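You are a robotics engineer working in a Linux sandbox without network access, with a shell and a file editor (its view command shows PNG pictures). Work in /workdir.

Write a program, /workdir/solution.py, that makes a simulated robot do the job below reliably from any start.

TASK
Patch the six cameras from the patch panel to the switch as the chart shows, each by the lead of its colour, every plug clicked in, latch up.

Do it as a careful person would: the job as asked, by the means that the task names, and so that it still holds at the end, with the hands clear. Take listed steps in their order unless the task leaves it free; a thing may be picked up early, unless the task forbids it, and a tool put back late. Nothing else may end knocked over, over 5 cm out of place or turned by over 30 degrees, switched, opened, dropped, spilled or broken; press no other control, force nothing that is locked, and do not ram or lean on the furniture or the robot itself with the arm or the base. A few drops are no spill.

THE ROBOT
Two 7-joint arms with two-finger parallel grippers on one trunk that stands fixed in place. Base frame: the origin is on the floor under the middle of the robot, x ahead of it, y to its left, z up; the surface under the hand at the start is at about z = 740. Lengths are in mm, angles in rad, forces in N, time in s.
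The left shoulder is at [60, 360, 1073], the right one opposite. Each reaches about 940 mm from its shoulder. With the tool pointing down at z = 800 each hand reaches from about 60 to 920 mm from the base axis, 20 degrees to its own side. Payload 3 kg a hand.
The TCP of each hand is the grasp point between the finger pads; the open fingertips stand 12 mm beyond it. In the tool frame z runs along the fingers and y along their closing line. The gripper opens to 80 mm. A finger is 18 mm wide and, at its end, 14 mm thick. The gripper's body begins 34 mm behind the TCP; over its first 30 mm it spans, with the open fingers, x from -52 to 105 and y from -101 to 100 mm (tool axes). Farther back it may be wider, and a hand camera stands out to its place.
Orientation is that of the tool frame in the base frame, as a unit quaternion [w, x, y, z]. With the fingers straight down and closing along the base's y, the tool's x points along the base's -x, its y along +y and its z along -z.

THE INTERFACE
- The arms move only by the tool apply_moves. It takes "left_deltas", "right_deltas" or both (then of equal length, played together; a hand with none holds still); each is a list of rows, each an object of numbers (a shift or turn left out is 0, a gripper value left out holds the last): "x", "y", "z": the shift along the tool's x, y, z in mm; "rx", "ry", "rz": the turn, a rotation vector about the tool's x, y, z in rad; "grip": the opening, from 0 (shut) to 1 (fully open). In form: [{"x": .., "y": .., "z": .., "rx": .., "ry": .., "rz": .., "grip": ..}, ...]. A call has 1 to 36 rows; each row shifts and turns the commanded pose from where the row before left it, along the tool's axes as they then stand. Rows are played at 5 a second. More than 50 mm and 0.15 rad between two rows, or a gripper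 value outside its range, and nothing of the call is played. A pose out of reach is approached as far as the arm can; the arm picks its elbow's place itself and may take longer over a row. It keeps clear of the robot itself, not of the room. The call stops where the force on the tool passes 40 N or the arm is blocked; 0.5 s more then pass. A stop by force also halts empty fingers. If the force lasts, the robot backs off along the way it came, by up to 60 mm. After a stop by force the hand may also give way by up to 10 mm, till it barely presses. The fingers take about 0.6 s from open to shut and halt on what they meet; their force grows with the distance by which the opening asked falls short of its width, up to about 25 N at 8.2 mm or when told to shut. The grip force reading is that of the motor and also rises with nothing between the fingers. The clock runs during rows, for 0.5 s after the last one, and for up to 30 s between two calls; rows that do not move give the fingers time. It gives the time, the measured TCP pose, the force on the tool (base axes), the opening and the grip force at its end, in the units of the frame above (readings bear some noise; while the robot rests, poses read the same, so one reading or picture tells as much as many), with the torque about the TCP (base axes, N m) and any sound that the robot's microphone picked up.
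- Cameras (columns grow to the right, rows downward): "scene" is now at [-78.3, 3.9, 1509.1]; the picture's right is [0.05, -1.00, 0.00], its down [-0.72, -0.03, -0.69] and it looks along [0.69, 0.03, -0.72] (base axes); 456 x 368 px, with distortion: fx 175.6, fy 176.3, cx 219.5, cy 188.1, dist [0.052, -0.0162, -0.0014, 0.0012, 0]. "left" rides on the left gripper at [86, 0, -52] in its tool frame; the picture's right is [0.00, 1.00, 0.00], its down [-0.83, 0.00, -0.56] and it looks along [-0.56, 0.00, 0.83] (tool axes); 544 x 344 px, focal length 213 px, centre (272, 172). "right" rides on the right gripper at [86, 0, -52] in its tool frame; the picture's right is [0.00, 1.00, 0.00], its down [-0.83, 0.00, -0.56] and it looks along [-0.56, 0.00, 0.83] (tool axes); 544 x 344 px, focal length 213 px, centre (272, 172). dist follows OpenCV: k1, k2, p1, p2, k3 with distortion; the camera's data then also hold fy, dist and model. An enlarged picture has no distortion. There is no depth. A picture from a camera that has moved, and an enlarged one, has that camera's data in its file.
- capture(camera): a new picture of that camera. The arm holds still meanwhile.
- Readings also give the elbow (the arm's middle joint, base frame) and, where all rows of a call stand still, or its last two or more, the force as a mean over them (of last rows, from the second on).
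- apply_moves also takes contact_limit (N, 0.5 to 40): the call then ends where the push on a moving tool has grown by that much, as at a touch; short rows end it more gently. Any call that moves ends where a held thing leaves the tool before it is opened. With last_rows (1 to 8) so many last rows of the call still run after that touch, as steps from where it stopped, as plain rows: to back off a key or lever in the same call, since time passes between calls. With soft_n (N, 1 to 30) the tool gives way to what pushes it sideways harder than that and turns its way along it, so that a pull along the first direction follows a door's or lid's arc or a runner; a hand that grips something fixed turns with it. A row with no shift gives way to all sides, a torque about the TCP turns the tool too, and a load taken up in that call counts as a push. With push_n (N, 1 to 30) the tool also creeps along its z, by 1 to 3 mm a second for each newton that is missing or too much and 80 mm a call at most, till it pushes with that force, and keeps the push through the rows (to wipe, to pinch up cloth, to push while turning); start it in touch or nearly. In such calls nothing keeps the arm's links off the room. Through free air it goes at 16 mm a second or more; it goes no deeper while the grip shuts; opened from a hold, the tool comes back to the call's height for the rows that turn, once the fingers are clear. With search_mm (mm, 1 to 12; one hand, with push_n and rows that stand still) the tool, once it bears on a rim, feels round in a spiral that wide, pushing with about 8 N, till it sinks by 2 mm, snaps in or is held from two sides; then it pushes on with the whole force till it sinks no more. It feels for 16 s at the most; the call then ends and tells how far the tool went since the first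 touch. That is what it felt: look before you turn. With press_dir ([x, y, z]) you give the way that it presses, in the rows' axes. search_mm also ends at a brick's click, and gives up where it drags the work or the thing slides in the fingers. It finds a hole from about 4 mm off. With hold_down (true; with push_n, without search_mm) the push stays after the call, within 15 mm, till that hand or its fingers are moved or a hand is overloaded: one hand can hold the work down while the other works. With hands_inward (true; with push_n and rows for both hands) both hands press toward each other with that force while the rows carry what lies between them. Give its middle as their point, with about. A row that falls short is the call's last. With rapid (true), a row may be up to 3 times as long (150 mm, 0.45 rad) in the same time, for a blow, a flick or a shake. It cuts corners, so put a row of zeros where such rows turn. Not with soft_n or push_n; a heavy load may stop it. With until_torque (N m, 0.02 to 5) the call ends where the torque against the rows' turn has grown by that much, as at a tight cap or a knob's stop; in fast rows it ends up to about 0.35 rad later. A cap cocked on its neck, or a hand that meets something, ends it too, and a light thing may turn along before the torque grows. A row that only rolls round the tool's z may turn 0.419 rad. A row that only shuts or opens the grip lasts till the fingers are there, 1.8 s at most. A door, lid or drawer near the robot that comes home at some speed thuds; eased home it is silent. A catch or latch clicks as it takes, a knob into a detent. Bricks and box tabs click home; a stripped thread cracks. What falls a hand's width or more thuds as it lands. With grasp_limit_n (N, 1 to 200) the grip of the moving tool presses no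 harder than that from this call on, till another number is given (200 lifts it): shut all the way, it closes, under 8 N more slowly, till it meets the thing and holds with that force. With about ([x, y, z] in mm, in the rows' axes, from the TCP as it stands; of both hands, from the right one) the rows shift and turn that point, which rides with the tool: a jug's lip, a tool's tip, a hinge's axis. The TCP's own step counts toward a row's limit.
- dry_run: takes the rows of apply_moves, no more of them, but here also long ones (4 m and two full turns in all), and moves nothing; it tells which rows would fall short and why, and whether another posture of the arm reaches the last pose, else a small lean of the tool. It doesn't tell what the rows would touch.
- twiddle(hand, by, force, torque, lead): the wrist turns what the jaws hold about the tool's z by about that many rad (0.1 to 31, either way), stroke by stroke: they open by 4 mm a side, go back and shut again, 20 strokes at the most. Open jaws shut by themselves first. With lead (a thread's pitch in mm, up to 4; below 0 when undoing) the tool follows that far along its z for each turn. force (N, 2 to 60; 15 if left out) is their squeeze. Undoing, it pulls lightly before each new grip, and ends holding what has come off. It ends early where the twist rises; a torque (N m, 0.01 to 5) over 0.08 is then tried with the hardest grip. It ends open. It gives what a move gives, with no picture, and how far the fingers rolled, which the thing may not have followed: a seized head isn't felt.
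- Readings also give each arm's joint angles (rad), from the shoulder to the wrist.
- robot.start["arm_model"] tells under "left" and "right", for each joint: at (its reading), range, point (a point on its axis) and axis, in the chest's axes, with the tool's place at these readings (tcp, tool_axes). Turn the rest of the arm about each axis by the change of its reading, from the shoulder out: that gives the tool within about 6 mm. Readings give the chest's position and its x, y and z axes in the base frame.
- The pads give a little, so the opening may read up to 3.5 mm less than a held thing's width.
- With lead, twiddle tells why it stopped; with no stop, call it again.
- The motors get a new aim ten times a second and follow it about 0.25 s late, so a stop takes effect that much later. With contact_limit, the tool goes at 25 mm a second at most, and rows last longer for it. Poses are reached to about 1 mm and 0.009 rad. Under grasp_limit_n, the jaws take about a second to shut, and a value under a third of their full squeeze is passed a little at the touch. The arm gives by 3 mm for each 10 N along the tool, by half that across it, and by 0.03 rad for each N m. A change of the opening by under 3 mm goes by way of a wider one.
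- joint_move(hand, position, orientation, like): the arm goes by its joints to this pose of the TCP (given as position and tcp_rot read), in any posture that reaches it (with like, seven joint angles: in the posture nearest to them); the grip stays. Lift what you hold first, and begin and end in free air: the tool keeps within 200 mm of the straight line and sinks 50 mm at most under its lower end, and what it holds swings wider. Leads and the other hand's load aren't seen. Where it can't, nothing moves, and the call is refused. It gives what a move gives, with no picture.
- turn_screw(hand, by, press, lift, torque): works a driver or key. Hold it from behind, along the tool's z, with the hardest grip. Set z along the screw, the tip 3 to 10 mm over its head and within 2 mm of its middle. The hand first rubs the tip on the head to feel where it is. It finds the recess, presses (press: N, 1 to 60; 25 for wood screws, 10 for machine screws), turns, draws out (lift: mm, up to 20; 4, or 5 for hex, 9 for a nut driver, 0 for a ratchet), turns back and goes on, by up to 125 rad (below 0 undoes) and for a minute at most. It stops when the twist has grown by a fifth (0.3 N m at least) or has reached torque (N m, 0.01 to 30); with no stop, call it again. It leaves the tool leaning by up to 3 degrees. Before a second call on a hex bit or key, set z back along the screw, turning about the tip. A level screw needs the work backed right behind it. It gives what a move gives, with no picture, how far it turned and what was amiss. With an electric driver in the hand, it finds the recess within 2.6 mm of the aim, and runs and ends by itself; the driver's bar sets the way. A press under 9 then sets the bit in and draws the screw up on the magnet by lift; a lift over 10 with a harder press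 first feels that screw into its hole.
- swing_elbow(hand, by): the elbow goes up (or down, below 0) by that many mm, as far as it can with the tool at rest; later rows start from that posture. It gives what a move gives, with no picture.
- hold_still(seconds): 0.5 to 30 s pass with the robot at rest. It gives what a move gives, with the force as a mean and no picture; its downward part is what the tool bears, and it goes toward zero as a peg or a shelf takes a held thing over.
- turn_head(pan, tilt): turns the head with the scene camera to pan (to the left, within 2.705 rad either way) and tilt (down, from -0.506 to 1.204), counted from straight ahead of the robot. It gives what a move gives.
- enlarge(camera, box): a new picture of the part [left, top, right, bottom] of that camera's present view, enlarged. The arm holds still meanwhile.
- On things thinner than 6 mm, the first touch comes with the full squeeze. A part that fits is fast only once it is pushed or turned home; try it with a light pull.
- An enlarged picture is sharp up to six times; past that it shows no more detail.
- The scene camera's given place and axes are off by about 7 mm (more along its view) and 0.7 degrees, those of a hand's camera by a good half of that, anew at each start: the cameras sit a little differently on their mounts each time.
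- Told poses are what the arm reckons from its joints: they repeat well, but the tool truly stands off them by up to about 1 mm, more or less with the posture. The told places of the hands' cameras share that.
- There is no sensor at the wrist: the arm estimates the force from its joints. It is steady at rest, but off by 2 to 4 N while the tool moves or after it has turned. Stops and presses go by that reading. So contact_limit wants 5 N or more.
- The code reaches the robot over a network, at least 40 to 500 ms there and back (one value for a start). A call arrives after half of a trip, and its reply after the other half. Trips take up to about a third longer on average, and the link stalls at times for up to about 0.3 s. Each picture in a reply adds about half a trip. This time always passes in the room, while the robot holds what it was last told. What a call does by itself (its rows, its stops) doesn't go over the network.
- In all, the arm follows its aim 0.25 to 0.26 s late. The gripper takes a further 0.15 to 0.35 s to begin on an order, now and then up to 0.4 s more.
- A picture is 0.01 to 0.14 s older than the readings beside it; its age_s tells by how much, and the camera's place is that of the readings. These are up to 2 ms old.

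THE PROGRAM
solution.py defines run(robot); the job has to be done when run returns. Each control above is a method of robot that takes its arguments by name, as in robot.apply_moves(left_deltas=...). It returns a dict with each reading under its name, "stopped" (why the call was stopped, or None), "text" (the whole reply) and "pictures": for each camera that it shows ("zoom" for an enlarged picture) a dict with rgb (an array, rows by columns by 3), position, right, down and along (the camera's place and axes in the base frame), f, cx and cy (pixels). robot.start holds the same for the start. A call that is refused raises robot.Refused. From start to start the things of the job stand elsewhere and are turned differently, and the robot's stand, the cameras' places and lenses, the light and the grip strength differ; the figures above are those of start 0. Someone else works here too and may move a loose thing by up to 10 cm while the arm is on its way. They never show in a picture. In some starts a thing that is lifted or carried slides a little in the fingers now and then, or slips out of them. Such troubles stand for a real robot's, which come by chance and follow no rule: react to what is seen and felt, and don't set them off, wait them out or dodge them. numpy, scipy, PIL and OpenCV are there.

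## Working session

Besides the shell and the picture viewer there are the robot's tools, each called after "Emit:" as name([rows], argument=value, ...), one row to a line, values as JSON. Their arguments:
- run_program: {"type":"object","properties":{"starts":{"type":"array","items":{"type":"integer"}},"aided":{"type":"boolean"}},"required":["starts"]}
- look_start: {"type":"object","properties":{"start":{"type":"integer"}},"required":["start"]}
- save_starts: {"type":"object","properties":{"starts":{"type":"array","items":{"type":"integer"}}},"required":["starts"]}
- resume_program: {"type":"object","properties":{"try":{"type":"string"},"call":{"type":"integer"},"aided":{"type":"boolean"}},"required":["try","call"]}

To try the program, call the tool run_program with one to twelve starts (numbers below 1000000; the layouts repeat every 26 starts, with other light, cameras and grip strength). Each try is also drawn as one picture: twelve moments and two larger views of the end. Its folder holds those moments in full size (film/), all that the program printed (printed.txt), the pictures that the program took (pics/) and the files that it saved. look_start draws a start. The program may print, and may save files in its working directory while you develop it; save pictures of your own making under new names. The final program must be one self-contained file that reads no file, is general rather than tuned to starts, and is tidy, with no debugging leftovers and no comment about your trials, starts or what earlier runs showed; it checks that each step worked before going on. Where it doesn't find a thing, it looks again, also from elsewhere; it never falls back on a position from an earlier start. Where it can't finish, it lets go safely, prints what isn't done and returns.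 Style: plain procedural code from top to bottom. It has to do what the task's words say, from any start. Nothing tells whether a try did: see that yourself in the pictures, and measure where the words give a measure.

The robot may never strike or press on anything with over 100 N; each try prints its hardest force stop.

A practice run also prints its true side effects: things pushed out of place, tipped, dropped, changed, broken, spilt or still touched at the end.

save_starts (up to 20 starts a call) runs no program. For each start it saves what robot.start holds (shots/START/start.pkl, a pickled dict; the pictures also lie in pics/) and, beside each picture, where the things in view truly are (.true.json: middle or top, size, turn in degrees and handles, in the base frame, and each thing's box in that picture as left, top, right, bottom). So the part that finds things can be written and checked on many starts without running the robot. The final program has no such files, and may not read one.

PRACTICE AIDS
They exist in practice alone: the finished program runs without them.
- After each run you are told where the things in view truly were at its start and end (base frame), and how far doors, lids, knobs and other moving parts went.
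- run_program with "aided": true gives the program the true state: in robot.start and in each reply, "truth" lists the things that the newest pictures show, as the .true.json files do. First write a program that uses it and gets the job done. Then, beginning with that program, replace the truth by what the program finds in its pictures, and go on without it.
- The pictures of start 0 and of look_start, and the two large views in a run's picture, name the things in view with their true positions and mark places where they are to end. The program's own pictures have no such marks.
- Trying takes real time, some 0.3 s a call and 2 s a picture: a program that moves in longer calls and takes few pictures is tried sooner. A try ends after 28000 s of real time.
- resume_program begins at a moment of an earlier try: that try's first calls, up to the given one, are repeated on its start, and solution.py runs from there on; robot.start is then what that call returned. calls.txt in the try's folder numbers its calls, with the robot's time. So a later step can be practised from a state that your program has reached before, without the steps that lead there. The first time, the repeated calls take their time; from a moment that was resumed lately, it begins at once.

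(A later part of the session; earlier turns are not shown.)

Emit:
run_program(starts=[1,5,9,13], aided=true)

```text
start 1: the program ran to its end; ended at 123 s after 70 calls; force stops 0; side effects: none; picture: runs/013_start1/film.png
truly, at the start (base frame, mm): orange patch lead middle [597.0, -110.0, 751.0]; first orange patch plug middle [577.0, 32.0, 753.0], turned -1.0 degrees; second orange patch plug middle [619.0, 32.0, 753.0], turned -1.0 degrees; purple patch lead middle [531.0, 278.0, 751.0]; first purple patch plug middle [508.0, 136.0, 753.0], turned 179.0 degrees; second purple patch plug middle [550.0, 136.0, 753.0], turned 179.0 degrees; red patch lead middle [667.0, -110.0, 751.0]; first red patch plug middle [647.0, 31.0, 753.0], turned -1.0 degrees; second red patch plug middle [689.0, 31.0, 753.0], turned -1.0 degrees; white patch lead middle [601.0, 277.0, 751.0]; first white patch plug middle [578.0, 136.0, 753.0], turned 179.0 degrees; second white patch plug middle [620.0, 135.0, 753.0], turned 179.0 degrees; pink patch lead middle [671.0, 276.0, 751.0]; first pink patch plug middle [648.0, 135.0, 753.0], turned 179.0 degrees; second pink patch plug middle [690.0, 134.0, 753.0], turned 179.0 degrees; teal patch lead middle [527.0, -109.0, 751.0]
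truly, at the end (base frame, mm): orange patch lead middle [597.0, -110.0, 751.0]; first orange patch plug middle [577.0, 32.0, 753.0], turned -1.0 degrees; second orange patch plug middle [619.0, 32.0, 753.0], turned -1.0 degrees; purple patch lead middle [531.0, 278.0, 751.0]; first purple patch plug middle [508.0, 136.0, 753.0], turned 179.0 degrees; second purple patch plug middle [550.0, 136.0, 753.0], turned 179.0 degrees; red patch lead middle [667.0, -110.0, 751.0]; first red patch plug middle [647.0, 31.0, 753.0], turned -1.0 degrees; second red patch plug middle [689.0, 31.0, 753.0], turned -1.0 degrees; white patch lead middle [601.0, 277.0, 751.0]; first white patch plug middle [578.0, 136.0, 753.0], turned 179.0 degrees; second white patch plug middle [620.0, 135.0, 753.0], turned 179.0 degrees; pink patch lead middle [671.0, 276.0, 751.0]; first pink patch plug middle [648.0, 135.0, 753.0], turned 179.0 degrees; second pink patch plug middle [690.0, 134.0, 753.0], turned 179.0 degrees; teal patch lead middle [527.0, -109.0, 751.0]

start 5: the program ran to its end; ended at 116 s after 70 calls; force stops 0; side effects: none; picture: runs/013_start5/film.png
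truly, at the start (base frame, mm): orange patch lead middle [640.0, -122.0, 751.0]; first orange patch plug middle [626.0, 20.0, 753.0], turned -3.0 degrees; second orange patch plug middle [668.0, 18.0, 753.0], turned -3.0 degrees; purple patch lead middle [588.0, 267.0, 751.0]; first purple patch plug middle [561.0, 126.0, 753.0], turned 177.0 degrees; second purple patch plug middle [603.0, 124.0, 753.0], turned 177.0 degrees; red patch lead middle [710.0, -126.0, 751.0]; first red patch plug middle [696.0, 17.0, 753.0], turned -3.0 degrees; second red patch plug middle [738.0, 15.0, 753.0], turned -3.0 degrees; white patch lead middle [658.0, 263.0, 751.0]; first white patch plug middle [631.0, 123.0, 753.0], turned 177.0 degrees; second white patch plug middle [673.0, 121.0, 753.0], turned 177.0 degrees; pink patch lead middle [728.0, 260.0, 751.0]; first pink patch plug middle [701.0, 120.0, 753.0], turned 177.0 degrees; second pink patch plug middle [743.0, 118.0, 753.0], turned 177.0 degrees; teal patch lead middle [570.0, -119.0, 751.0]
truly, at the end (base frame, mm): orange patch lead middle [640.0, -122.0, 751.0]; first orange patch plug middle [626.0, 20.0, 753.0], turned -3.0 degrees; second orange patch plug middle [668.0, 18.0, 753.0], turned -3.0 degrees; purple patch lead middle [588.0, 267.0, 751.0]; first purple patch plug middle [561.0, 126.0, 753.0], turned 177.0 degrees; second purple patch plug middle [603.0, 124.0, 753.0], turned 177.0 degrees; red patch lead middle [710.0, -126.0, 751.0]; first red patch plug middle [696.0, 17.0, 753.0], turned -3.0 degrees; second red patch plug middle [738.0, 15.0, 753.0], turned -3.0 degrees; white patch lead middle [658.0, 263.0, 751.0]; first white patch plug middle [631.0, 123.0, 753.0], turned 177.0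 degrees; second white patch plug middle [673.0, 121.0, 753.0], turned 177.0 degrees; pink patch lead middle [728.0, 260.0, 751.0]; first pink patch plug middle [701.0, 120.0, 753.0], turned 177.0 degrees; second pink patch plug middle [743.0, 118.0, 753.0], turned 177.0 degrees; teal patch lead middle [570.0, -119.0, 751.0]

start 9: the program ran to its end; ended at 133 s after 70 calls; force stops 0; side effects: none; picture: runs/013_start9/film.png
truly, at the start (base frame, mm): orange patch lead middle [592.0, -329.0, 751.0]; first orange patch plug middle [573.0, -187.0, 753.0], turned -1.0 degrees; second orange patch plug middle [615.0, -188.0, 753.0], turned -1.0 degrees; purple patch lead middle [527.0, 58.0, 751.0]; first purple patch plug middle [504.0, -83.0, 753.0], turned 179.0 degrees; second purple patch plug middle [546.0, -83.0, 753.0], turned 179.0 degrees; red patch lead middle [662.0, -330.0, 751.0]; first red patch plug middle [643.0, -188.0, 753.0], turned -1.0 degrees; second red patch plug middle [685.0, -189.0, 753.0], turned -1.0 degrees; white patch lead middle [597.0, 57.0, 751.0]; first white patch plug middle [574.0, -84.0, 753.0], turned 179.0 degrees; second white patch plug middle [616.0, -84.0, 753.0], turned 179.0 degrees; pink patch lead middle [667.0, 56.0, 751.0]; first pink patch plug middle [644.0, -85.0, 753.0], turned 179.0 degrees; second pink patch plug middle [686.0, -85.0, 753.0], turned 179.0 degrees; teal patch lead middle [522.0, -328.0, 751.0]
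truly, at the end (base frame, mm): orange patch lead middle [592.0, -329.0, 751.0]; first orange patch plug middle [573.0, -187.0, 753.0], turned -1.0 degrees; second orange patch plug middle [615.0, -188.0, 753.0], turned -1.0 degrees; purple patch lead middle [527.0, 58.0, 751.0]; first purple patch plug middle [504.0, -83.0, 753.0], turned 179.0 degrees; second purple patch plug middle [546.0, -83.0, 753.0], turned 179.0 degrees; red patch lead middle [662.0, -330.0, 751.0]; first red patch plug middle [643.0, -188.0, 753.0], turned -1.0 degrees; second red patch plug middle [685.0, -189.0, 753.0], turned -1.0 degrees; white patch lead middle [597.0, 57.0, 751.0]; first white patch plug middle [574.0, -84.0, 753.0], turned 179.0 degrees; second white patch plug middle [616.0, -84.0, 753.0], turned 179.0 degrees; pink patch lead middle [667.0, 56.0, 751.0]; first pink patch plug middle [644.0, -85.0, 753.0], turned 179.0 degrees; second pink patch plug middle [686.0, -85.0, 753.0], turned 179.0 degrees; teal patch lead middle [522.0, -328.0, 751.0]

start 13: the program ran to its end; ended at 137 s after 70 calls; force stops 0; side effects: none; picture: runs/013_start13/film.png
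truly, at the start (base frame, mm): orange patch lead middle [644.0, -270.0, 751.0]; first orange patch plug middle [622.0, -129.0, 753.0], turned 1.0 degrees; second orange patch plug middle [664.0, -129.0, 753.0], turned 1.0 degrees; purple patch lead middle [570.0, 115.0, 751.0]; first purple patch plug middle [550.0, -26.0, 753.0], turned -179.0 degrees; second purple patch plug middle [592.0, -26.0, 753.0], turned -179.0 degrees; red patch lead middle [714.0, -270.0, 751.0]; first red patch plug middle [692.0, -128.0, 753.0], turned 1.0 degrees; second red patch plug middle [734.0, -128.0, 753.0], turned 1.0 degrees; white patch lead middle [640.0, 116.0, 751.0]; first white patch plug middle [620.0, -26.0, 753.0], turned -179.0 degrees; second white patch plug middle [662.0, -25.0, 753.0], turned -179.0 degrees; pink patch lead middle [710.0, 117.0, 751.0]; first pink patch plug middle [690.0, -25.0, 753.0], turned -179.0 degrees; second pink patch plug middle [732.0, -24.0, 753.0], turned -179.0 degrees; teal patch lead middle [574.0, -271.0, 751.0]
truly, at the end (base frame, mm): orange patch lead middle [644.0, -270.0, 751.0]; first orange patch plug middle [622.0, -129.0, 753.0], turned 1.0 degrees; second orange patch plug middle [664.0, -129.0, 753.0], turned 1.0 degrees; purple patch lead middle [570.0, 115.0, 751.0]; first purple patch plug middle [550.0, -26.0, 753.0], turned -179.0 degrees; second purple patch plug middle [592.0, -26.0, 753.0], turned -179.0 degrees; red patch lead middle [714.0, -270.0, 751.0]; first red patch plug middle [692.0, -128.0, 753.0], turned 1.0 degrees; second red patch plug middle [734.0, -128.0, 753.0], turned 1.0 degrees; white patch lead middle [640.0, 116.0, 751.0]; first white patch plug middle [620.0, -26.0, 753.0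], turned -179.0 degrees; second white patch plug middle [662.0, -25.0, 753.0], turned -179.0 degrees; pink patch lead middle [710.0, 117.0, 751.0]; first pink patch plug middle [690.0, -25.0, 753.0], turned -179.0 degrees; second pink patch plug middle [732.0, -24.0, 753.0], turned -179.0 degrees; teal patch lead middle [574.0, -271.0, 751.0]
```

```bash
cd /workdir; for s in 1 5 9 13; do echo == $s; grep -v -e '^    ' -e kept -e "^{'stopped" runs/013_start$s/log.txt | cut -c1-200; grep -e stopped -e reach runs/013_start$s/log.txt | grep '^    ' | cut -c1-500; done; tail -4 runs/013_start1/log.txt | sed "s/'truth.*//" | cut -c1-900
```

```text
== 1
cabinet 0.74 [750.  77. 750.   0.]
calibrated left [9, 10, 8, 7] [744.95, 81.37, 747.89, -0.65] [1.68, -2.66, 1.11, 0.28, 0.43, 0.11]
calibrated right [6, 11, 8, 8] [744.75, 82.03, 747.65, -0.62] [3.77, -3.41, -7.29, -0.33, 0.09, 0.23]
chart fits [95 94 96 98 90 89] [70 74 89 63 72 89] [100 100 100 100  99 100] [88 90 83 97 90 85] [ 7  3 13  3  4 28]
{'orange': [0, 7], 'purple': [1, 9], 'red': [2, 6], 'white': [3, 11], 'pink': [4, 8], 'teal': [5, 12]}
teal 0.62 [-195  -56   90] 0.59 [-238  -56   90] 0.44 [-243  -91 -100] 0.44 [-191  -91  -80] 0.41 [-240 -242  -90]
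  inspected teal [-197.1  -57.7    5.8   90.     2.     0. ] fit 0.70 guess [-195.7  -56.1    5.    90.     0.     0. ] 
  inspected teal [-235.9  -57.1    4.2   90.    -3.     0. ] fit 0.66 guess [-238.7  -56.1    5.    90.     0.     0. ] 
red 0.62 [-53 -56  80] 0.58 [-98 -56  90] 0.44 [-100 -241  -90] 0.44 [-102  -91 -100] 0.42 [ -61  -93 -100]
  inspected red [-56.8 -56.9   5.   90.   -1.    0. ] fit 0.66 guess [-53.6 -56.1   5.   80.    0.    0. ] TRUE err [-1.8  1.6 -0.4] dyaw 0.4 tilt 0 h 10
  inspected red [-95.9 -56.8   5.   90.   -3.    0. ] fit 0.64 guess [-98.  -56.1   5.   90.    0.    0. ] TRUE err [-1.2 -1.3 -0.5] dyaw 0.4 tilt 0 h 10
white 0.53 [-124   59  -90] 0.46 [-166   59  -90] 0.40 [-126  241   90] 0.39 [-531   27  100] 0.39 [-531  -78   80]
  inspected white [-126.9   53.3    4.2  -90.7    0.    -8.9] fit 0.36 guess [-124.7   59.5    5.   -90.     0.     0. ] TRUE err [ 2.5 -1.4 -0.9] dyaw -0.4 tilt 0 h 10
  inspected white [-168.9   56.1    4.2  -89.9    1.     0. ] fit 0.15 guess [-166.1   59.5    5.   -90.     0.     0. ] TRUE err [ 0.1 -1.3 -0.8] dyaw 0.4 tilt 0 h 10
purple 0.58 [-195   53  -90] 0.54 [-237   55  -90] 0.41 [-201   87  100] 0.41 [-243   89  100] 0.36 [-195  241   90]
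  inspected purple [-196.7   53.6    4.2  -90.     0.     0. ] fit 0.66 guess [-195.7   53.6    5.   -90.     0.     0. ] TRUE err [ 2.3 -1.1 -0.9] dyaw 0.4 tilt 0 h 10
  inspected purple [-238.6   56.     3.9  -90.    -5.     0. ] fit 0.42 guess [-237.2   55.1    5.   -90.     0.     0. ] TRUE err [-0.6 -1.  -1.5] dyaw 0.4 tilt 0 h 10
== 5
cabinet 0.76 [792.3  65.  748.   -2. ]
calibrated left [9, 9, 8, 7] [797.11, 63.4, 748.6, -2.49] [-0.05, 1.44, 3.4, -0.17, -0.19, -0.11]
calibrated right [9, 9, 8, 8] [795.63, 64.13, 748.1, -2.55] [2.41, 3.94, 3.18, 0.29, 0.27, -0.05]
chart fits [88 88 90 98 84 86] [74 70 83 63 69 86] [ 99  99 100  99  99  99] [87 90 84 96 90 86] [10  3 15  3  5 27]
{'orange': [0, 7], 'purple': [1, 9], 'red': [5, 6], 'white': [3, 11], 'pink': [4, 8], 'teal': [2, 12]}
teal 0.61 [-195  -51   90] 0.60 [-238  -53   90] 0.43 [-191  -87  -80] 0.41 [-232  -87  -80] 0.39 [-238 -233  -90]
  inspected teal [-195.6  -52.6    4.2   90.     0.     0. ] fit 0.69 guess [-195.8  -51.5    5.    90.     0.     0. ] 
  inspected teal [-239.4  -54.7    5.    90.    -2.     0. ] fit 0.65 guess [-238.7  -53.     5.    90.     0.     0. ] 
red 0.61 [-55 -53  80] 0.57 [-96 -53  80] 0.42 [-101 -233  -90] 0.41 [-102  -88 -100] 0.41 [-52 -85 -80]
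  inspected red [-55.4 -53.4   4.6  90.    1.9   0. ] fit 0.65 guess [-55.1 -53.    5.   80.    0.    0. ] TRUE err [ 1.8  0.  -0.1] dyaw 0.4 tilt 0 h 10
  inspected red [-99.4 -54.9   4.6  90.7  -2.    2.9] fit 0.64 guess [-96.6 -53.    5.   80.    0.    0. ] TRUE err [ 0.2  2.  -0.4] dyaw 1.2 tilt 0 h 10
white 0.50 [-123   58  -90] 0.44 [-166   58  -90] 0.37 [-126  226   90] 0.31 [-120   99   80]
  inspected white [-126.6   55.6    4.6  -90.7    0.    -6. ] fit 0.38 guess [-123.2   58.     5.   -90.     0.     0. ] TRUE err [ 0.  -0.2  0.2] dyaw -0.2 tilt 0 h 10
  inspected white [-168.4   56.6    5.4  -92.9    0.   -97.1] fit 0.14 guess [-166.1   58.     5.   -90.     0.     0. ] TRUE err [-0.8 -0.   1. ] dyaw -2.4 tilt 0 h 10
purple 0.54 [-194   56  -90] 0.54 [-235   56  -90] 0.42 [-241   90  100] 0.41 [-200   90  100] 0.37 [-189   95   80]
  inspected purple [-195.9   55.7    4.6  -90.     0.     0. ] fit 0.67 guess [-194.2   56.5    5.   -90.     0.     0. ] TRUE err [-0.2  0.7  0.2] dyaw 0.5 tilt 0 h 10
  inspected purple [-236.9   56.8    4.2  -90.    -6.     0. ] fit 0.41 guess [-235.7   56.5    5.   -90.     0.     0. ] TRUE err [-1.1  1.7 -0.5] dyaw 0.5 tilt 0 h 10
== 9
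cabinet 0.6 [ 745. -133.  744.    0.]
calibrated left [8, 10, 8, 8] [740.5, -138.09, 747.03, -0.65] [-5.44, 0.32, -4.74, 0.06, -0.0, -0.08]
calibrated right [8, 9, 8, 8] [739.92, -138.7, 747.33, -0.86] [0.01, 2.22, 0.49, -0.39, -0.14, 0.13]
chart fits [96 95 97 97 91 93] [70 69 92 63 70 92] [ 99  99 100  99  99  99] [87 90 84 96 90 86] [10  2 17  2  4 26]
{'orange': [0, 7], 'purple': [1, 9], 'red': [2, 6], 'white': [3, 11], 'pink': [4, 8], 'teal': [5, 12]}
teal 0.62 [-240  -54   90] 0.61 [-197  -53   90] 0.43 [-192  -88  -80] 0.41 [-244  -90 -100] 0.39 [-240 -230  -90]
  inspected teal [-239.1  -54.5    4.2   90.     0.     0. ] fit 0.67 guess [-240.2  -54.6    5.    90.     0.     0. ] 
  inspected teal [-196.5  -56.6    4.6   90.    -4.     0. ] fit 0.66 guess [-197.2  -53.1    5.    90.     0.     0. ] 
red 0.62 [-56 -54  80] 0.59 [-98 -54  80] 0.42 [ -62  -90 -100] 0.42 [-103  -90 -100] 0.41 [-101 -224  -90]
  inspected red [-56.9 -55.1   6.1  90.    0.    0. ] fit 0.60 guess [-56.6 -54.6   5.   80.    0.    0. ] TRUE err [-0.5  2.8  0.4] dyaw 0.1 tilt 0 h 10
  inspected red [-98.6 -56.4   4.6  90.   -2.    0. ] fit 0.65 guess [-98.1 -54.6   5.   80.    0.    0. ] TRUE err [-2.1  2.4 -1.2] dyaw 0.1 tilt 0 h 10
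white 0.50 [-126   56  -90] 0.46 [-167   58  -90] 0.37 [-530   45  100] 0.36 [-127  238   90] 0.35 [-531  154  170]
  inspected white [-127.9   55.4    5.4  -90.    -1.     0. ] fit 0.43 guess [-126.2   56.6    5.   -90.     0.     0. ] TRUE err [ 0.8 -2.8 -0.6] dyaw 0.3 tilt 0 h 10
  inspected white [-167.4   60.     4.2  -89.2   -8.    94. ] fit 0.11 guess [-167.7   58.1    5.   -90.     0.     0. ] TRUE err [-4.3 -0.2 -2.2] dyaw 1.1 tilt 0 h 10
purple 0.59 [-238   56  -90] 0.59 [-197   55  -90] 0.46 [-244   90  100] 0.41 [-192   90   80] 0.39 [-197  240   90]
  inspected purple [-239.6   56.6    6.5  -90.     0.     2.9] fit 0.74 guess [-238.7   56.6    5.   -90.     0.     0. ] TRUE err [-0.6 -2.5  0.5] dyaw 0.3 tilt 0 h 10
  inspected purple [-195.2   57.     6.5  -90.    -6.     0. ] fit 0.37 guess [-197.3   55.1    5.   -90.     0.     0. ] TRUE err [-0.6 -0.1  0.1] dyaw 0.3 tilt 0 h 10
== 13
cabinet 0.78 [790. -79. 741.   0.]
calibrated left [9, 9, 8, 7] [789.47, -75.5, 748.19, 0.71] [5.04, 6.53, -2.93, -0.01, -0.19, -0.3]
calibrated right [10, 9, 8, 8] [788.87, -76.02, 748.19, 0.61] [3.88, 0.57, -3.13, -0.11, -0.01, -0.12]
chart fits [93 92 95 97 87 91] [72 72 90 63 70 91] [ 99  99 100  99  99  99] [86 90 83 96 89 86] [ 9  3 16  3  4 31]
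{'orange': [0, 7], 'purple': [1, 9], 'red': [2, 6], 'white': [3, 11], 'pink': [4, 8], 'teal': [5, 12]}
teal 0.61 [-194  -54   90] 0.60 [-237  -54   90] 0.42 [-189  -90  -80] 0.42 [-241  -90 -100] 0.40 [-237 -238  -90]
  inspected teal [-194.8  -55.8    4.6   90.     0.     0. ] fit 0.68 guess [-194.3  -54.6    5.    90.     0.     0. ] 
  inspected teal [-236.6  -54.2    5.    90.    -2.     0. ] fit 0.66 guess [-237.2  -54.6    5.    90.     0.     0. ] 
red 0.65 [-52 -54  80] 0.60 [-95 -54  80] 0.43 [-101  -90 -100] 0.42 [ -99 -238  -90] 0.41 [-49 -90 -80]
  inspected red [-54.6 -56.2   5.4  90.    0.    0. ] fit 0.61 guess [-52.1 -54.6   5.   80.    0.    0. ] TRUE err [-1.3 -0.8  0.5] dyaw -0.4 tilt 0 h 10
  inspected red [-96.6 -54.2   5.4  90.   -4.    0. ] fit 0.66 guess [-95.1 -54.6   5.   80.    0.    0. ] TRUE err [ 0.2 -0.8  0.3] dyaw -0.4 tilt 0 h 10
white 0.51 [-123   59  -90] 0.43 [-164   59  -90] 0.38 [-124  237   90] 0.32 [-120   94   80] 0.31 [-127  201   90]
  inspected white [-125.5   53.5    4.6  -90.8    0.    -6. ] fit 0.41 guess [-123.1   59.4    5.   -90.     0.     0. ] TRUE err [ 2.   1.3 -0.2] dyaw -1.1 tilt 0 h 10
  inspected white [-170.6   55.4    6.9  -93.     2.   -91.1] fit 0.16 guess [-164.5   59.4    5.   -90.     0.     0. ] TRUE err [-0.3 -1.9  2.2] dyaw -3.3 tilt 0 h 10
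purple 0.55 [-194   53  -90] 0.53 [-235   55  -90] 0.44 [-241   89  100] 0.41 [-200   87  100] 0.37 [-189   92   80]
  inspected purple [-195.1   53.6    5.   -90.    -1.     0. ] fit 0.68 guess [-194.2   53.5    5.   -90.     0.     0. ] TRUE err [1.9 1.8 0.1] dyaw -0.3 tilt 0 h 10
  inspected purple [-239.1   55.8    4.2  -90.    -6.     0. ] fit 0.37 guess [-235.6   55.     5.   -90.     0.     0. ] TRUE err [ 0.1 -0.2 -0.9] dyaw -0.3 tilt 0 h 10
{'stopped': None, 'text': 'every row is in reach', 'every row is in reach': '', 
{'stopped': None, 'text': 'right hand would fall short: row 5, 6, 7, 8 (row 5: the arm is stretched; short by 60.0 mm and 0.0 rad; another posture of the arm reaches the last pose)', 'right hand would fall short': 'row 5, 6, 7, 8 (row 5: the arm is stretched; short by 60.0 mm and 0.0 rad; another posture of the arm reaches the last pose)', 
{'stopped': None, 'text': 'right hand would fall short: row 5 (row 5: joint 7 at its end (1 is at the shoulder); short by 39.0 mm and 0.209 rad; another posture of the arm reaches the last pose)', 'right hand would fall short': 'row 5 (row 5: joint 7 at its end (1 is at the shoulder); short by 39.0 mm and 0.209 rad; another posture of the arm reaches the last pose)', 
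{'stopped': None, 'text': 'right hand would fall short: row 5 (row 5: the arm is stretched; short by 124.0 mm and 0.0 rad; no clear posture reaches the last pose from here)', 'right hand would fall short': 'row 5 (row 5: the arm is stretched; short by 124.0 mm and 0.0 rad; no clear posture reaches the last pose from here)', 
```

```bash
cd /workdir/dev; ls; ls src; cat build.py; cat src/10_head.py src/15_dev.py src/20_motion.py
```

```text
base.py
build.py
cal_0_left.pkl
cal_0_right.pkl
cal_10_left.pkl
cal_10_right.pkl
cal_4_left.pkl
cal_4_right.pkl
e1.py
e2.py
e3.py
kits.json
mont.py
mot.py
show.sh
sol.py
src
t1.py
t2.py
t3.py
t4.py
t5.py
t6.py
t7.py
t8.py
util.py
vis0.py
10_head.py
15_dev.py
20_motion.py
30_camera.py
40_cabinet.py
50_chart.py
60_leads.py
65_setup.py
70_looking.py
import sys, glob, re
# build.py [final] [extra files...]
args = sys.argv[1:]; final = 'final' in args
text = ''.join(open(f).read() for f in sorted(glob.glob('/workdir/dev/src/*.py')))
if final: text = ''.join(l for l in text.splitlines(True) if not l.rstrip().endswith('#dev'))
else: open('/workdir/dev/sol.py', 'w').write(text)
text = text.rstrip('\n') + '\n' + ''.join(open(f).read() for f in args if f.endswith('.py'))
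if 'lib' not in args: open('/workdir/solution.py', 'w').write(text)
compile(text, 'solution.py', 'exec'); print(len(text.splitlines()), 'lines')
"""Patch six cameras from the panel to the switch as the chart shows.

The hands find the cabinet and read the chart. They spread the leads toward the robot, so that no plug
stays where the finished loops will hang. Then each plug is taken by its boot and felt into its jack.

Lengths are in mm, angles in degrees. Places are in the cabinet's frame: its origin is on the mat under
the middle of the cabinet's face, with x into the cabinet, y to the left and z up. A hand's pose is
[x, y, z, yaw, pitch]; at yaw and pitch 0 the fingers point down with the camera behind them, and
a positive pitch points them forward.
"""
import itertools

import cv2
import numpy as np
from scipy.optimize import least_squares, linear_sum_assignment
from scipy.spatial.transform import Rotation

SIDE = {'left': 1, 'right': -1}
OTHER = {'left': 'right', 'right': 'left'}

# The cabinet, the chart and the mat.
JACKS = np.r_[192 - 28 * np.arange(6), 4 - 28 * np.arange(8)]   # y of the panel's jacks, then the switch's
PANEL_JACKS = 6
RIM_Z = 39.3            # middle of a jack's white rim
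JACK_Z = 38.0           # axis of a seated plug
MAT_FRONT, MAT_SIDE, MAT_THICKNESS = -255, 340, 8
CHART_FOOT = np.array([93, 0, RIM_Z])
CHART_UP = np.array([1, 0, 1]) / np.sqrt(2)
CHART_HALVES, CHART_ROWS = (0, 207), (118.5, 87, 55.5)   # right ends of the rows; their way up the chart

# Strength and hue of each lead's colour against grey, in the plane of chroma().
COLOURS = {name: strength * np.exp(1j * np.radians(hue)) for name, strength, hue in [
    ('orange', .88, 61), ('red', .82, 34), ('pink', .33, 5), ('purple', .44, 301), ('teal', .6, 212),
    ('white', 0, 0)]}
TABLE_TINT = .35 * np.exp(1j * np.radians(239))

# A plug, about the middle of its boot, with x toward the tip and z toward the latch. Each part is
# coloured (1) or the white latch (2), and is given by cross-sections (x, half width, bottom, top).
PLUG_PARTS = [(label, np.array([(x, y, z) for x, half, *heights in sections for y in (-half, half) for z in heights]))
              for label, sections in [
                  (1, [(-32, 2.5, -1.5, 1.5), (-19, 2.5, -1.5, 1.5)]),
                  (1, [(-19, 3.5, -2.7, 2.7), (-7, 5.2, -3.8, 3.8)]),
                  (1, [(-7, 5.2, -3.8, 3.8), (-4, 6.4, -4.7, 4.7), (6, 6.4, -4.7, 4.7)]),
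                  (1, [(6, 3.8, -2, 2), (11.5, 3.8, -2, 2)]),
                  (2, [(5, 1.6, 6.7, 7.5), (14.5, 1.6, 5.2, 6)]),
                  (2, [(14.5, 3, 5.2, 6), (25.3, 3, 3.4, 4.3)])]]
TIP = 26                # from the boot's middle to the tip
SEATED_X = -13.8        # the boot's middle when the plug is home

CLEAR_Z = 100           # a hand at this height clears the cabinet and the leads

X, Y, Z = np.eye(3)
state = {}

import os, pickle, time, json  #dev
np.set_printoptions(precision=1, suppress=True, linewidth=220)  #dev
def log(*a):  #dev
    with open('log.txt', 'a') as f: print(*a, file=f)  #dev
USUAL = ('position', 'tcp_rot', 'wrist_force', 'torque', 'width', 'gripper_force', 'joint', 'elbow', 'chest', 'head', 'mean force', 't: ', 'stops so far')  #dev
def extra(r): return [l for l in r['text'].split('\n') if not any(u in l.split(':')[0] + ': ' for u in USUAL) or 'stopped' in l or 'reach' in l]  #dev
def keep(name, thing):  #dev
    state['kept'] = state.get('kept', 0) + 1  #dev
    pickle.dump(thing, open('k%03d_%s.pkl' % (state['kept'], name), 'wb')); log('   kept k%03d_%s' % (state['kept'], name))  #dev
def true_plug(hand, colour, plug, truth=None, frame=None):  #dev
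    frame = state['frame'][hand] if frame is None else frame; mid = plug[:3] + 3.5 * plug_axes(plug)[:, 0]  #dev
    ts = [(into_frame(frame, np.array(t['centre']), np.eye(3))[0], t) for t in truth or state.get('truth') or [] if colour + ' patch plug' in t['name']]  #dev
    if not ts: return ''  #dev
    p, t = min(ts, key=lambda a: np.linalg.norm(a[0] - mid)); d = mid - p  #dev
    return 'TRUE err %s dyaw %.1f tilt %d h %d' % (np.array([d @ ahead(plug[3]), d @ ahead(plug[3] + 90), d[2]]), wrapped(plug[3] - t['yaw'] - 90 + frame[3]), t['tilt'] - 90, t['foot_top_z'][1] - t['foot_top_z'][0])  #dev

# ---------------------------------------------------------------- moving

def turned(rotation_vector):
    return Rotation.from_rotvec(rotation_vector).as_matrix()


def turn_between(axes, other_axes):
    return Rotation.from_matrix(axes.T @ other_axes).as_rotvec()


def wrapped(angle, middle=0):
    return (angle - middle + 180) % 360 - 180 + middle


def ahead(heading):
    """The level unit vector, or vectors, of a heading."""
    angle = np.radians(heading)
    return np.stack([np.cos(angle), np.sin(angle), 0 * angle], -1)


def tool_axes(yaw, pitch):
    return Rotation.from_euler('ZY', [yaw, 180 - pitch], degrees=True).as_matrix()


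def into_frame(frame, place, axes):
    """A place and axes of the base frame, as seen from frame, which is [x, y, z, yaw]."""
    back = turned(-np.radians(frame[3]) * Z)
    return back @ (place - frame[:3]), back @ axes


def told(hand):
    """The tool's place and axes in the base frame, as last read."""
    w, x, y, z = state['reading'][hand + '_tcp_rot']
    return np.array(state['reading'][hand + '_position']), Rotation.from_quat([x, y, z, w]).as_matrix()


def as_pose(hand, place, axes):
    place, axes = into_frame(state['frame'][hand], place, axes)
    yaw, pitch = np.degrees(np.arctan2([-axes[0, 1], -axes[2, 0]], [axes[1, 1], -axes[2, 2]]))
    return np.r_[place, wrapped(yaw, -45 * SIDE[hand]), pitch]


def pose_of(hand):
    return as_pose(hand, *told(hand))


def rows_through(hand, stops, widest_turn=7.5):
    """Rows that lead through stops, each (pose, mm a row), and the commanded place and axes after them."""
    frame = state['frame'][hand]
    to_base = turned(np.radians(frame[3]) * Z)
    place, axes = state['aim'][hand]
    last, rows = as_pose(hand, place, axes), []
    for pose, step in stops:
        way = np.asarray(pose) - last
        count = int(max(np.linalg.norm(way[:3]) / step, np.hypot(*way[3:]) / widest_turn)) + 1
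        for goal in np.linspace(last, pose, count + 1)[1:]:
            shift = np.round(axes.T @ (frame[:3] + to_base @ goal[:3] - place), 1)
            turn = np.round(turn_between(axes, to_base @ tool_axes(*goal[3:])), 3)
            place, axes = place + axes @ shift, axes @ turned(turn)
            rows.append(dict(zip(('x', 'y', 'z', 'rx', 'ry', 'rz'), np.r_[shift, turn].tolist())))
        last = last + way
    return rows, (place, axes)


def play(hand, rows, aim, **options):
    """Play rows that end at aim and keep track of the commanded pose. True if the hand got there."""
    for first in range(0, len(rows), 36):
        reply = state['robot'].apply_moves(**{hand + '_deltas': rows[first:first + 36]}, **options)
        state['reading'] = reply
        if reply['stopped']:
            break
    place, axes = told(hand)
    arrived = not reply['stopped'] and np.linalg.norm(place - aim[0]) < 6
    share = .4 if arrived else 1
    state['aim'][hand] = aim[0] + share * (place - aim[0]), aim[1] @ turned(share * turn_between(aim[1], axes))
    log('    %s t %.1f' % (hand, reply['t']), 'aim', as_pose(hand, *aim), 'err', pose_of(hand) - as_pose(hand, *aim), 'F', reply[hand + '_wrist_force'], 'w', reply[hand + '_width'], 'el', np.round(reply[hand + '_elbow']), 'q', np.array(reply[hand + '_joint angles']), extra(reply) or '')  #dev
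    return arrived


def move(hand, *stops, opening=None, rest=0, **options):
    rows, aim = rows_through(hand, stops)
    if opening is not None:
        rows[0]['grip'] = opening / 80
    return play(hand, rows + [{'x': 0}] * rest, aim, **options)


def nudge(hand, shift, step, **options):
    return move(hand, (as_pose(hand, *state['aim'][hand]) + np.r_[shift, 0, 0], step), **options)


def width_of(hand):
    return state['reading'][hand + '_width']


def grip(hand, opening):
    if not play(hand, [{'grip': opening / 80}], state['aim'][hand]):
        play(hand, [{'grip': opening / 80}], state['aim'][hand])
    return width_of(hand)
```

```bash
cd /workdir/dev; cat src/30_camera.py src/40_cabinet.py src/50_chart.py
```

```text
# ---------------------------------------------------------------- cameras

def placed(picture, frame, mount):
    """A picture as a camera in the cabinet's frame. mount corrects its told place and axes (mm, degrees)."""
    axes = np.column_stack([picture['right'], picture['down'], picture['along']])
    eye, axes = into_frame(frame, picture['position'] + axes @ mount[:3], axes @ turned(np.radians(mount[3:])))
    return {'eye': eye, 'axes': axes, 'f': picture['f'], 'rgb': picture['rgb'],
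            'centre': np.array([picture['cx'], picture['cy']]) - .5}


def project(camera, points):
    seen = (points - camera['eye']) @ camera['axes']
    return camera['centre'] + camera['f'] * seen[..., :2] / np.maximum(seen[..., 2:], 1)


def sample(camera, image, points, border=cv2.BORDER_CONSTANT):
    """What an image of that camera holds at a two-dimensional array of points."""
    return cv2.remap(image, project(camera, points).astype(np.float32), None, cv2.INTER_LINEAR, borderMode=border)


def grid(origin, right, down, columns, rows):
    return origin + columns[None, :, None] * right + rows[:, None, None] * down


def face_view(camera, columns, rows):
    """The cabinet's face in grey, seen straight on: columns run to the right, rows down from the rims."""
    return sample(camera, camera['rgb'], grid(RIM_Z * Z, -Y, -Z, columns, rows)).mean(2, dtype=np.float32)


def picture_of(hand, box):
    reply = state['robot'].enlarge(camera=hand, box=[int(edge) for edge in box])
    state['truth'] = reply.get('truth')  #dev
    return reply['pictures']['zoom']


def look(hand, points):
    """A picture from where the hand is, enlarged to just hold the points."""
    place, axes = into_frame(state['frame'][hand], *told(hand))
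    camera = {'eye': place + axes @ [86, 0, -52], 'axes': axes @ [[0, -.83, -.56], [1, 0, 0], [0, -.56, .83]],
              'f': 213, 'centre': np.array([272, 172])}
    pixels = np.clip(project(camera, np.reshape(points, (-1, 3))), 10, [534, 334])
    picture = picture_of(hand, np.r_[pixels.min(0) - 10, pixels.max(0) + 10])
    return placed(picture, state['frame'][hand], state['mount'][hand])


def chroma(rgb):
    """Colour without brightness, as a complex number whose angle is the hue."""
    red, green, blue = np.moveaxis(np.log(np.float32(rgb) + 8), -1, 0)
    return (red - green) / 2 ** .5 + 1j * (red + green - 2 * blue) / 6 ** .5


# ---------------------------------------------------------------- the cabinet

def rim_template(resolution):
    across, up = np.meshgrid(np.arange(-10, 10.1, resolution), np.arange(-9, 9.1, resolution))
    return np.exp(-np.maximum(abs(across) - 7.15, abs(up) - 6) ** 2 / 1.3).astype(np.float32)


def search_cabinet(picture, mat_height):
    """The frame in which the row of jacks fits the picture best, and how well, from 0 to 1."""
    best, template, columns = (0, None), rim_template(1), np.arange(-510., 511)
    for x, yaw in itertools.product(range(660, 880, 5), range(-8, 9, 2)):
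        frame = np.array([x, 0, mat_height, yaw], float)
        face = face_view(placed(picture, frame, np.zeros(6)), columns, np.arange(-21., 22))
        match = cv2.matchTemplate(face, template, cv2.TM_CCOEFF_NORMED)
        fit = np.mean([match[:, 200 - y:801 - y] for y in JACKS], 0)
        row, column = np.unravel_index(fit.argmax(), fit.shape)
        if fit.max() > best[0]:
            best = fit.max(), frame + np.r_[ahead(yaw - 90) * (column - 300) - (row - 12) * Z, 0]
    return best


def find_rims(camera, reach):
    """The jacks that show within reach of where they are expected: their places and their pixels."""
    places, pixels = [], []
    for y in JACKS:
        place = np.array([0, y, RIM_Z])
        corners = project(camera, grid(place, Y, Z, np.array([-12, 12]), np.array([-11, 11])))
        if corners.min() < 0 or (corners > [543, 343]).any():
            continue
        face = face_view(camera, np.arange(-10 - reach, 10.1 + reach, .2) - y, np.arange(-9 - reach, 9.1 + reach, .2))
        _, fit, _, spot = cv2.minMaxLoc(cv2.matchTemplate(face, rim_template(.2), cv2.TM_CCOEFF_NORMED))
        if fit > .7:
            places.append(place)
            pixels.append(project(camera, place - np.r_[0, np.array(spot) * .2 - reach]))
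    return np.reshape(places, (-1, 3)), np.reshape(pixels, (-1, 2))


def find_pads(picture):
    """The pixels of the inner, lower corners of the two dark pads, which must stand against a plain wall."""
    grey = cv2.GaussianBlur(picture['rgb'].mean(2, dtype=np.float32), (0, 0), .8)
    dark = grey < (np.median(grey[150:250, 240:300]) + np.percentile(grey[150:267], 2)) / 2
    _, labels, boxes, _ = cv2.connectedComponentsWithStats(
        cv2.morphologyEx(np.uint8(dark), cv2.MORPH_OPEN, np.ones((7, 7))))
    first, second = (boxes[labels[195:235, column - 15:column + 15].max()] for column in (90, 454))
    return np.array([[first[0] + first[2], first[1]], second[:2]]) - .5


def fit_frame(guess, pads, sightings):
    """The cabinet's frame and the camera's mount that explain where the pads and the rims were seen."""
    def misfit(values):
        frame, mount, wobbles = values[:4], values[4:10], values[10:].reshape(-1, 6)
        parts = [mount / [3, 3, 3, .4, .4, .4], (wobbles / [.5, .5, .5, .1, .1, .1]).ravel(),
                 (frame - guess) / [30, 30, 5, 5]]
        picture, places, pixels = pads
        parts.append((project(placed(picture, np.zeros(4), mount), places) - pixels).ravel())
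        for (picture, places, pixels), wobble in zip(sightings, wobbles):
            parts.append((project(placed(picture, frame, mount + wobble), places) - pixels).ravel() / .4)
        return np.concatenate(parts)
    values = least_squares(misfit, np.r_[guess, np.zeros(6 + 6 * len(sightings))], loss='soft_l1', f_scale=2).x
    return values[:4], values[4:10]


# ---------------------------------------------------------------- the chart

def lettering(ink):
    """The writing in a patch (high values are ink), centred and scaled by its height, as a unit vector."""
    low, high = np.percentile(ink, [25, 97])
    ink = np.clip((ink - low) / max(high - low, 1) * 1.6 - .4, 0, 1).astype(np.float32)
    moments = cv2.moments(ink + 1e-6)
    column, row = moments['m10'] / moments['m00'], moments['m01'] / moments['m00']
    across, down = (np.sqrt(moments[name] / moments['m00']) for name in ('mu20', 'mu02'))
    across, down = (across / 18 if across > down else down / 8), down / 8
    to_patch = np.array([[across, 0, column - 40 * across], [0, down, row - 18 * down]])
    shape = cv2.warpAffine(ink, to_patch, (80, 36), flags=cv2.INTER_LINEAR | cv2.WARP_INVERSE_MAP)
    shape = cv2.GaussianBlur(shape, (0, 0), 1).ravel()
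    return (shape - shape.mean()) / (np.linalg.norm(shape - shape.mean()) + 1e-6)


def label_of(camera, jack):
    """The writing over a jack: a dark name on the panel, a light number on the switch."""
    if jack < PANEL_JACKS:
        return lettering(-face_view(camera, np.arange(-11.5, 11.5, .2) - JACKS[jack], np.arange(-22, -13, .2)))
    return lettering(face_view(camera, np.arange(-7, 7, .2) - JACKS[jack], np.arange(-24, -10, .2)))


def chart_entry(camera, right_end):
    """A row of the chart: its name, the chroma of its colour patch against the paper, and its number."""
    name, patch, number = (
        sample(camera, camera['rgb'], grid(right_end, -Y, -CHART_UP, np.arange(*span, .4), np.arange(-half, half, .4)))
        for span, half in (((-198, -141), 14), ((-134, -49), 10), ((-38, -10), 14)))
    tint = chroma(np.median(patch, (0, 1))) - chroma(np.median(number, (0, 1)))
    return lettering(-name.mean(2)), tint, lettering(-number.mean(2))


def match_chart(entries, labels):
    """The two jacks of each colour, and how well the worst piece of writing matched, up to 1."""
    names, tints, numbers = (np.array(column) for column in zip(*entries))
    name_fit, number_fit = names @ labels[:PANEL_JACKS].T, numbers @ labels[PANEL_JACKS:].T
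    rows, panel = linear_sum_assignment(-name_fit)
    _, switch = linear_sum_assignment(-number_fit)
    _, colours = linear_sum_assignment(abs(tints[:, None] - np.array(list(COLOURS.values()))) ** 2)
    chart = {list(COLOURS)[colour]: [int(first), int(PANEL_JACKS + second)]
             for colour, first, second in zip(colours, panel, switch)}
    log('chart fits', *[np.round(100 * v).astype(int) for v in (name_fit[rows, panel], np.sort(name_fit)[:, -2], number_fit[rows, switch], np.sort(number_fit)[:, -2], abs(tints - np.array(list(COLOURS.values()))[colours]))])  #dev
    return chart, min(name_fit[rows, panel].min(), number_fit[rows, switch].min())
```

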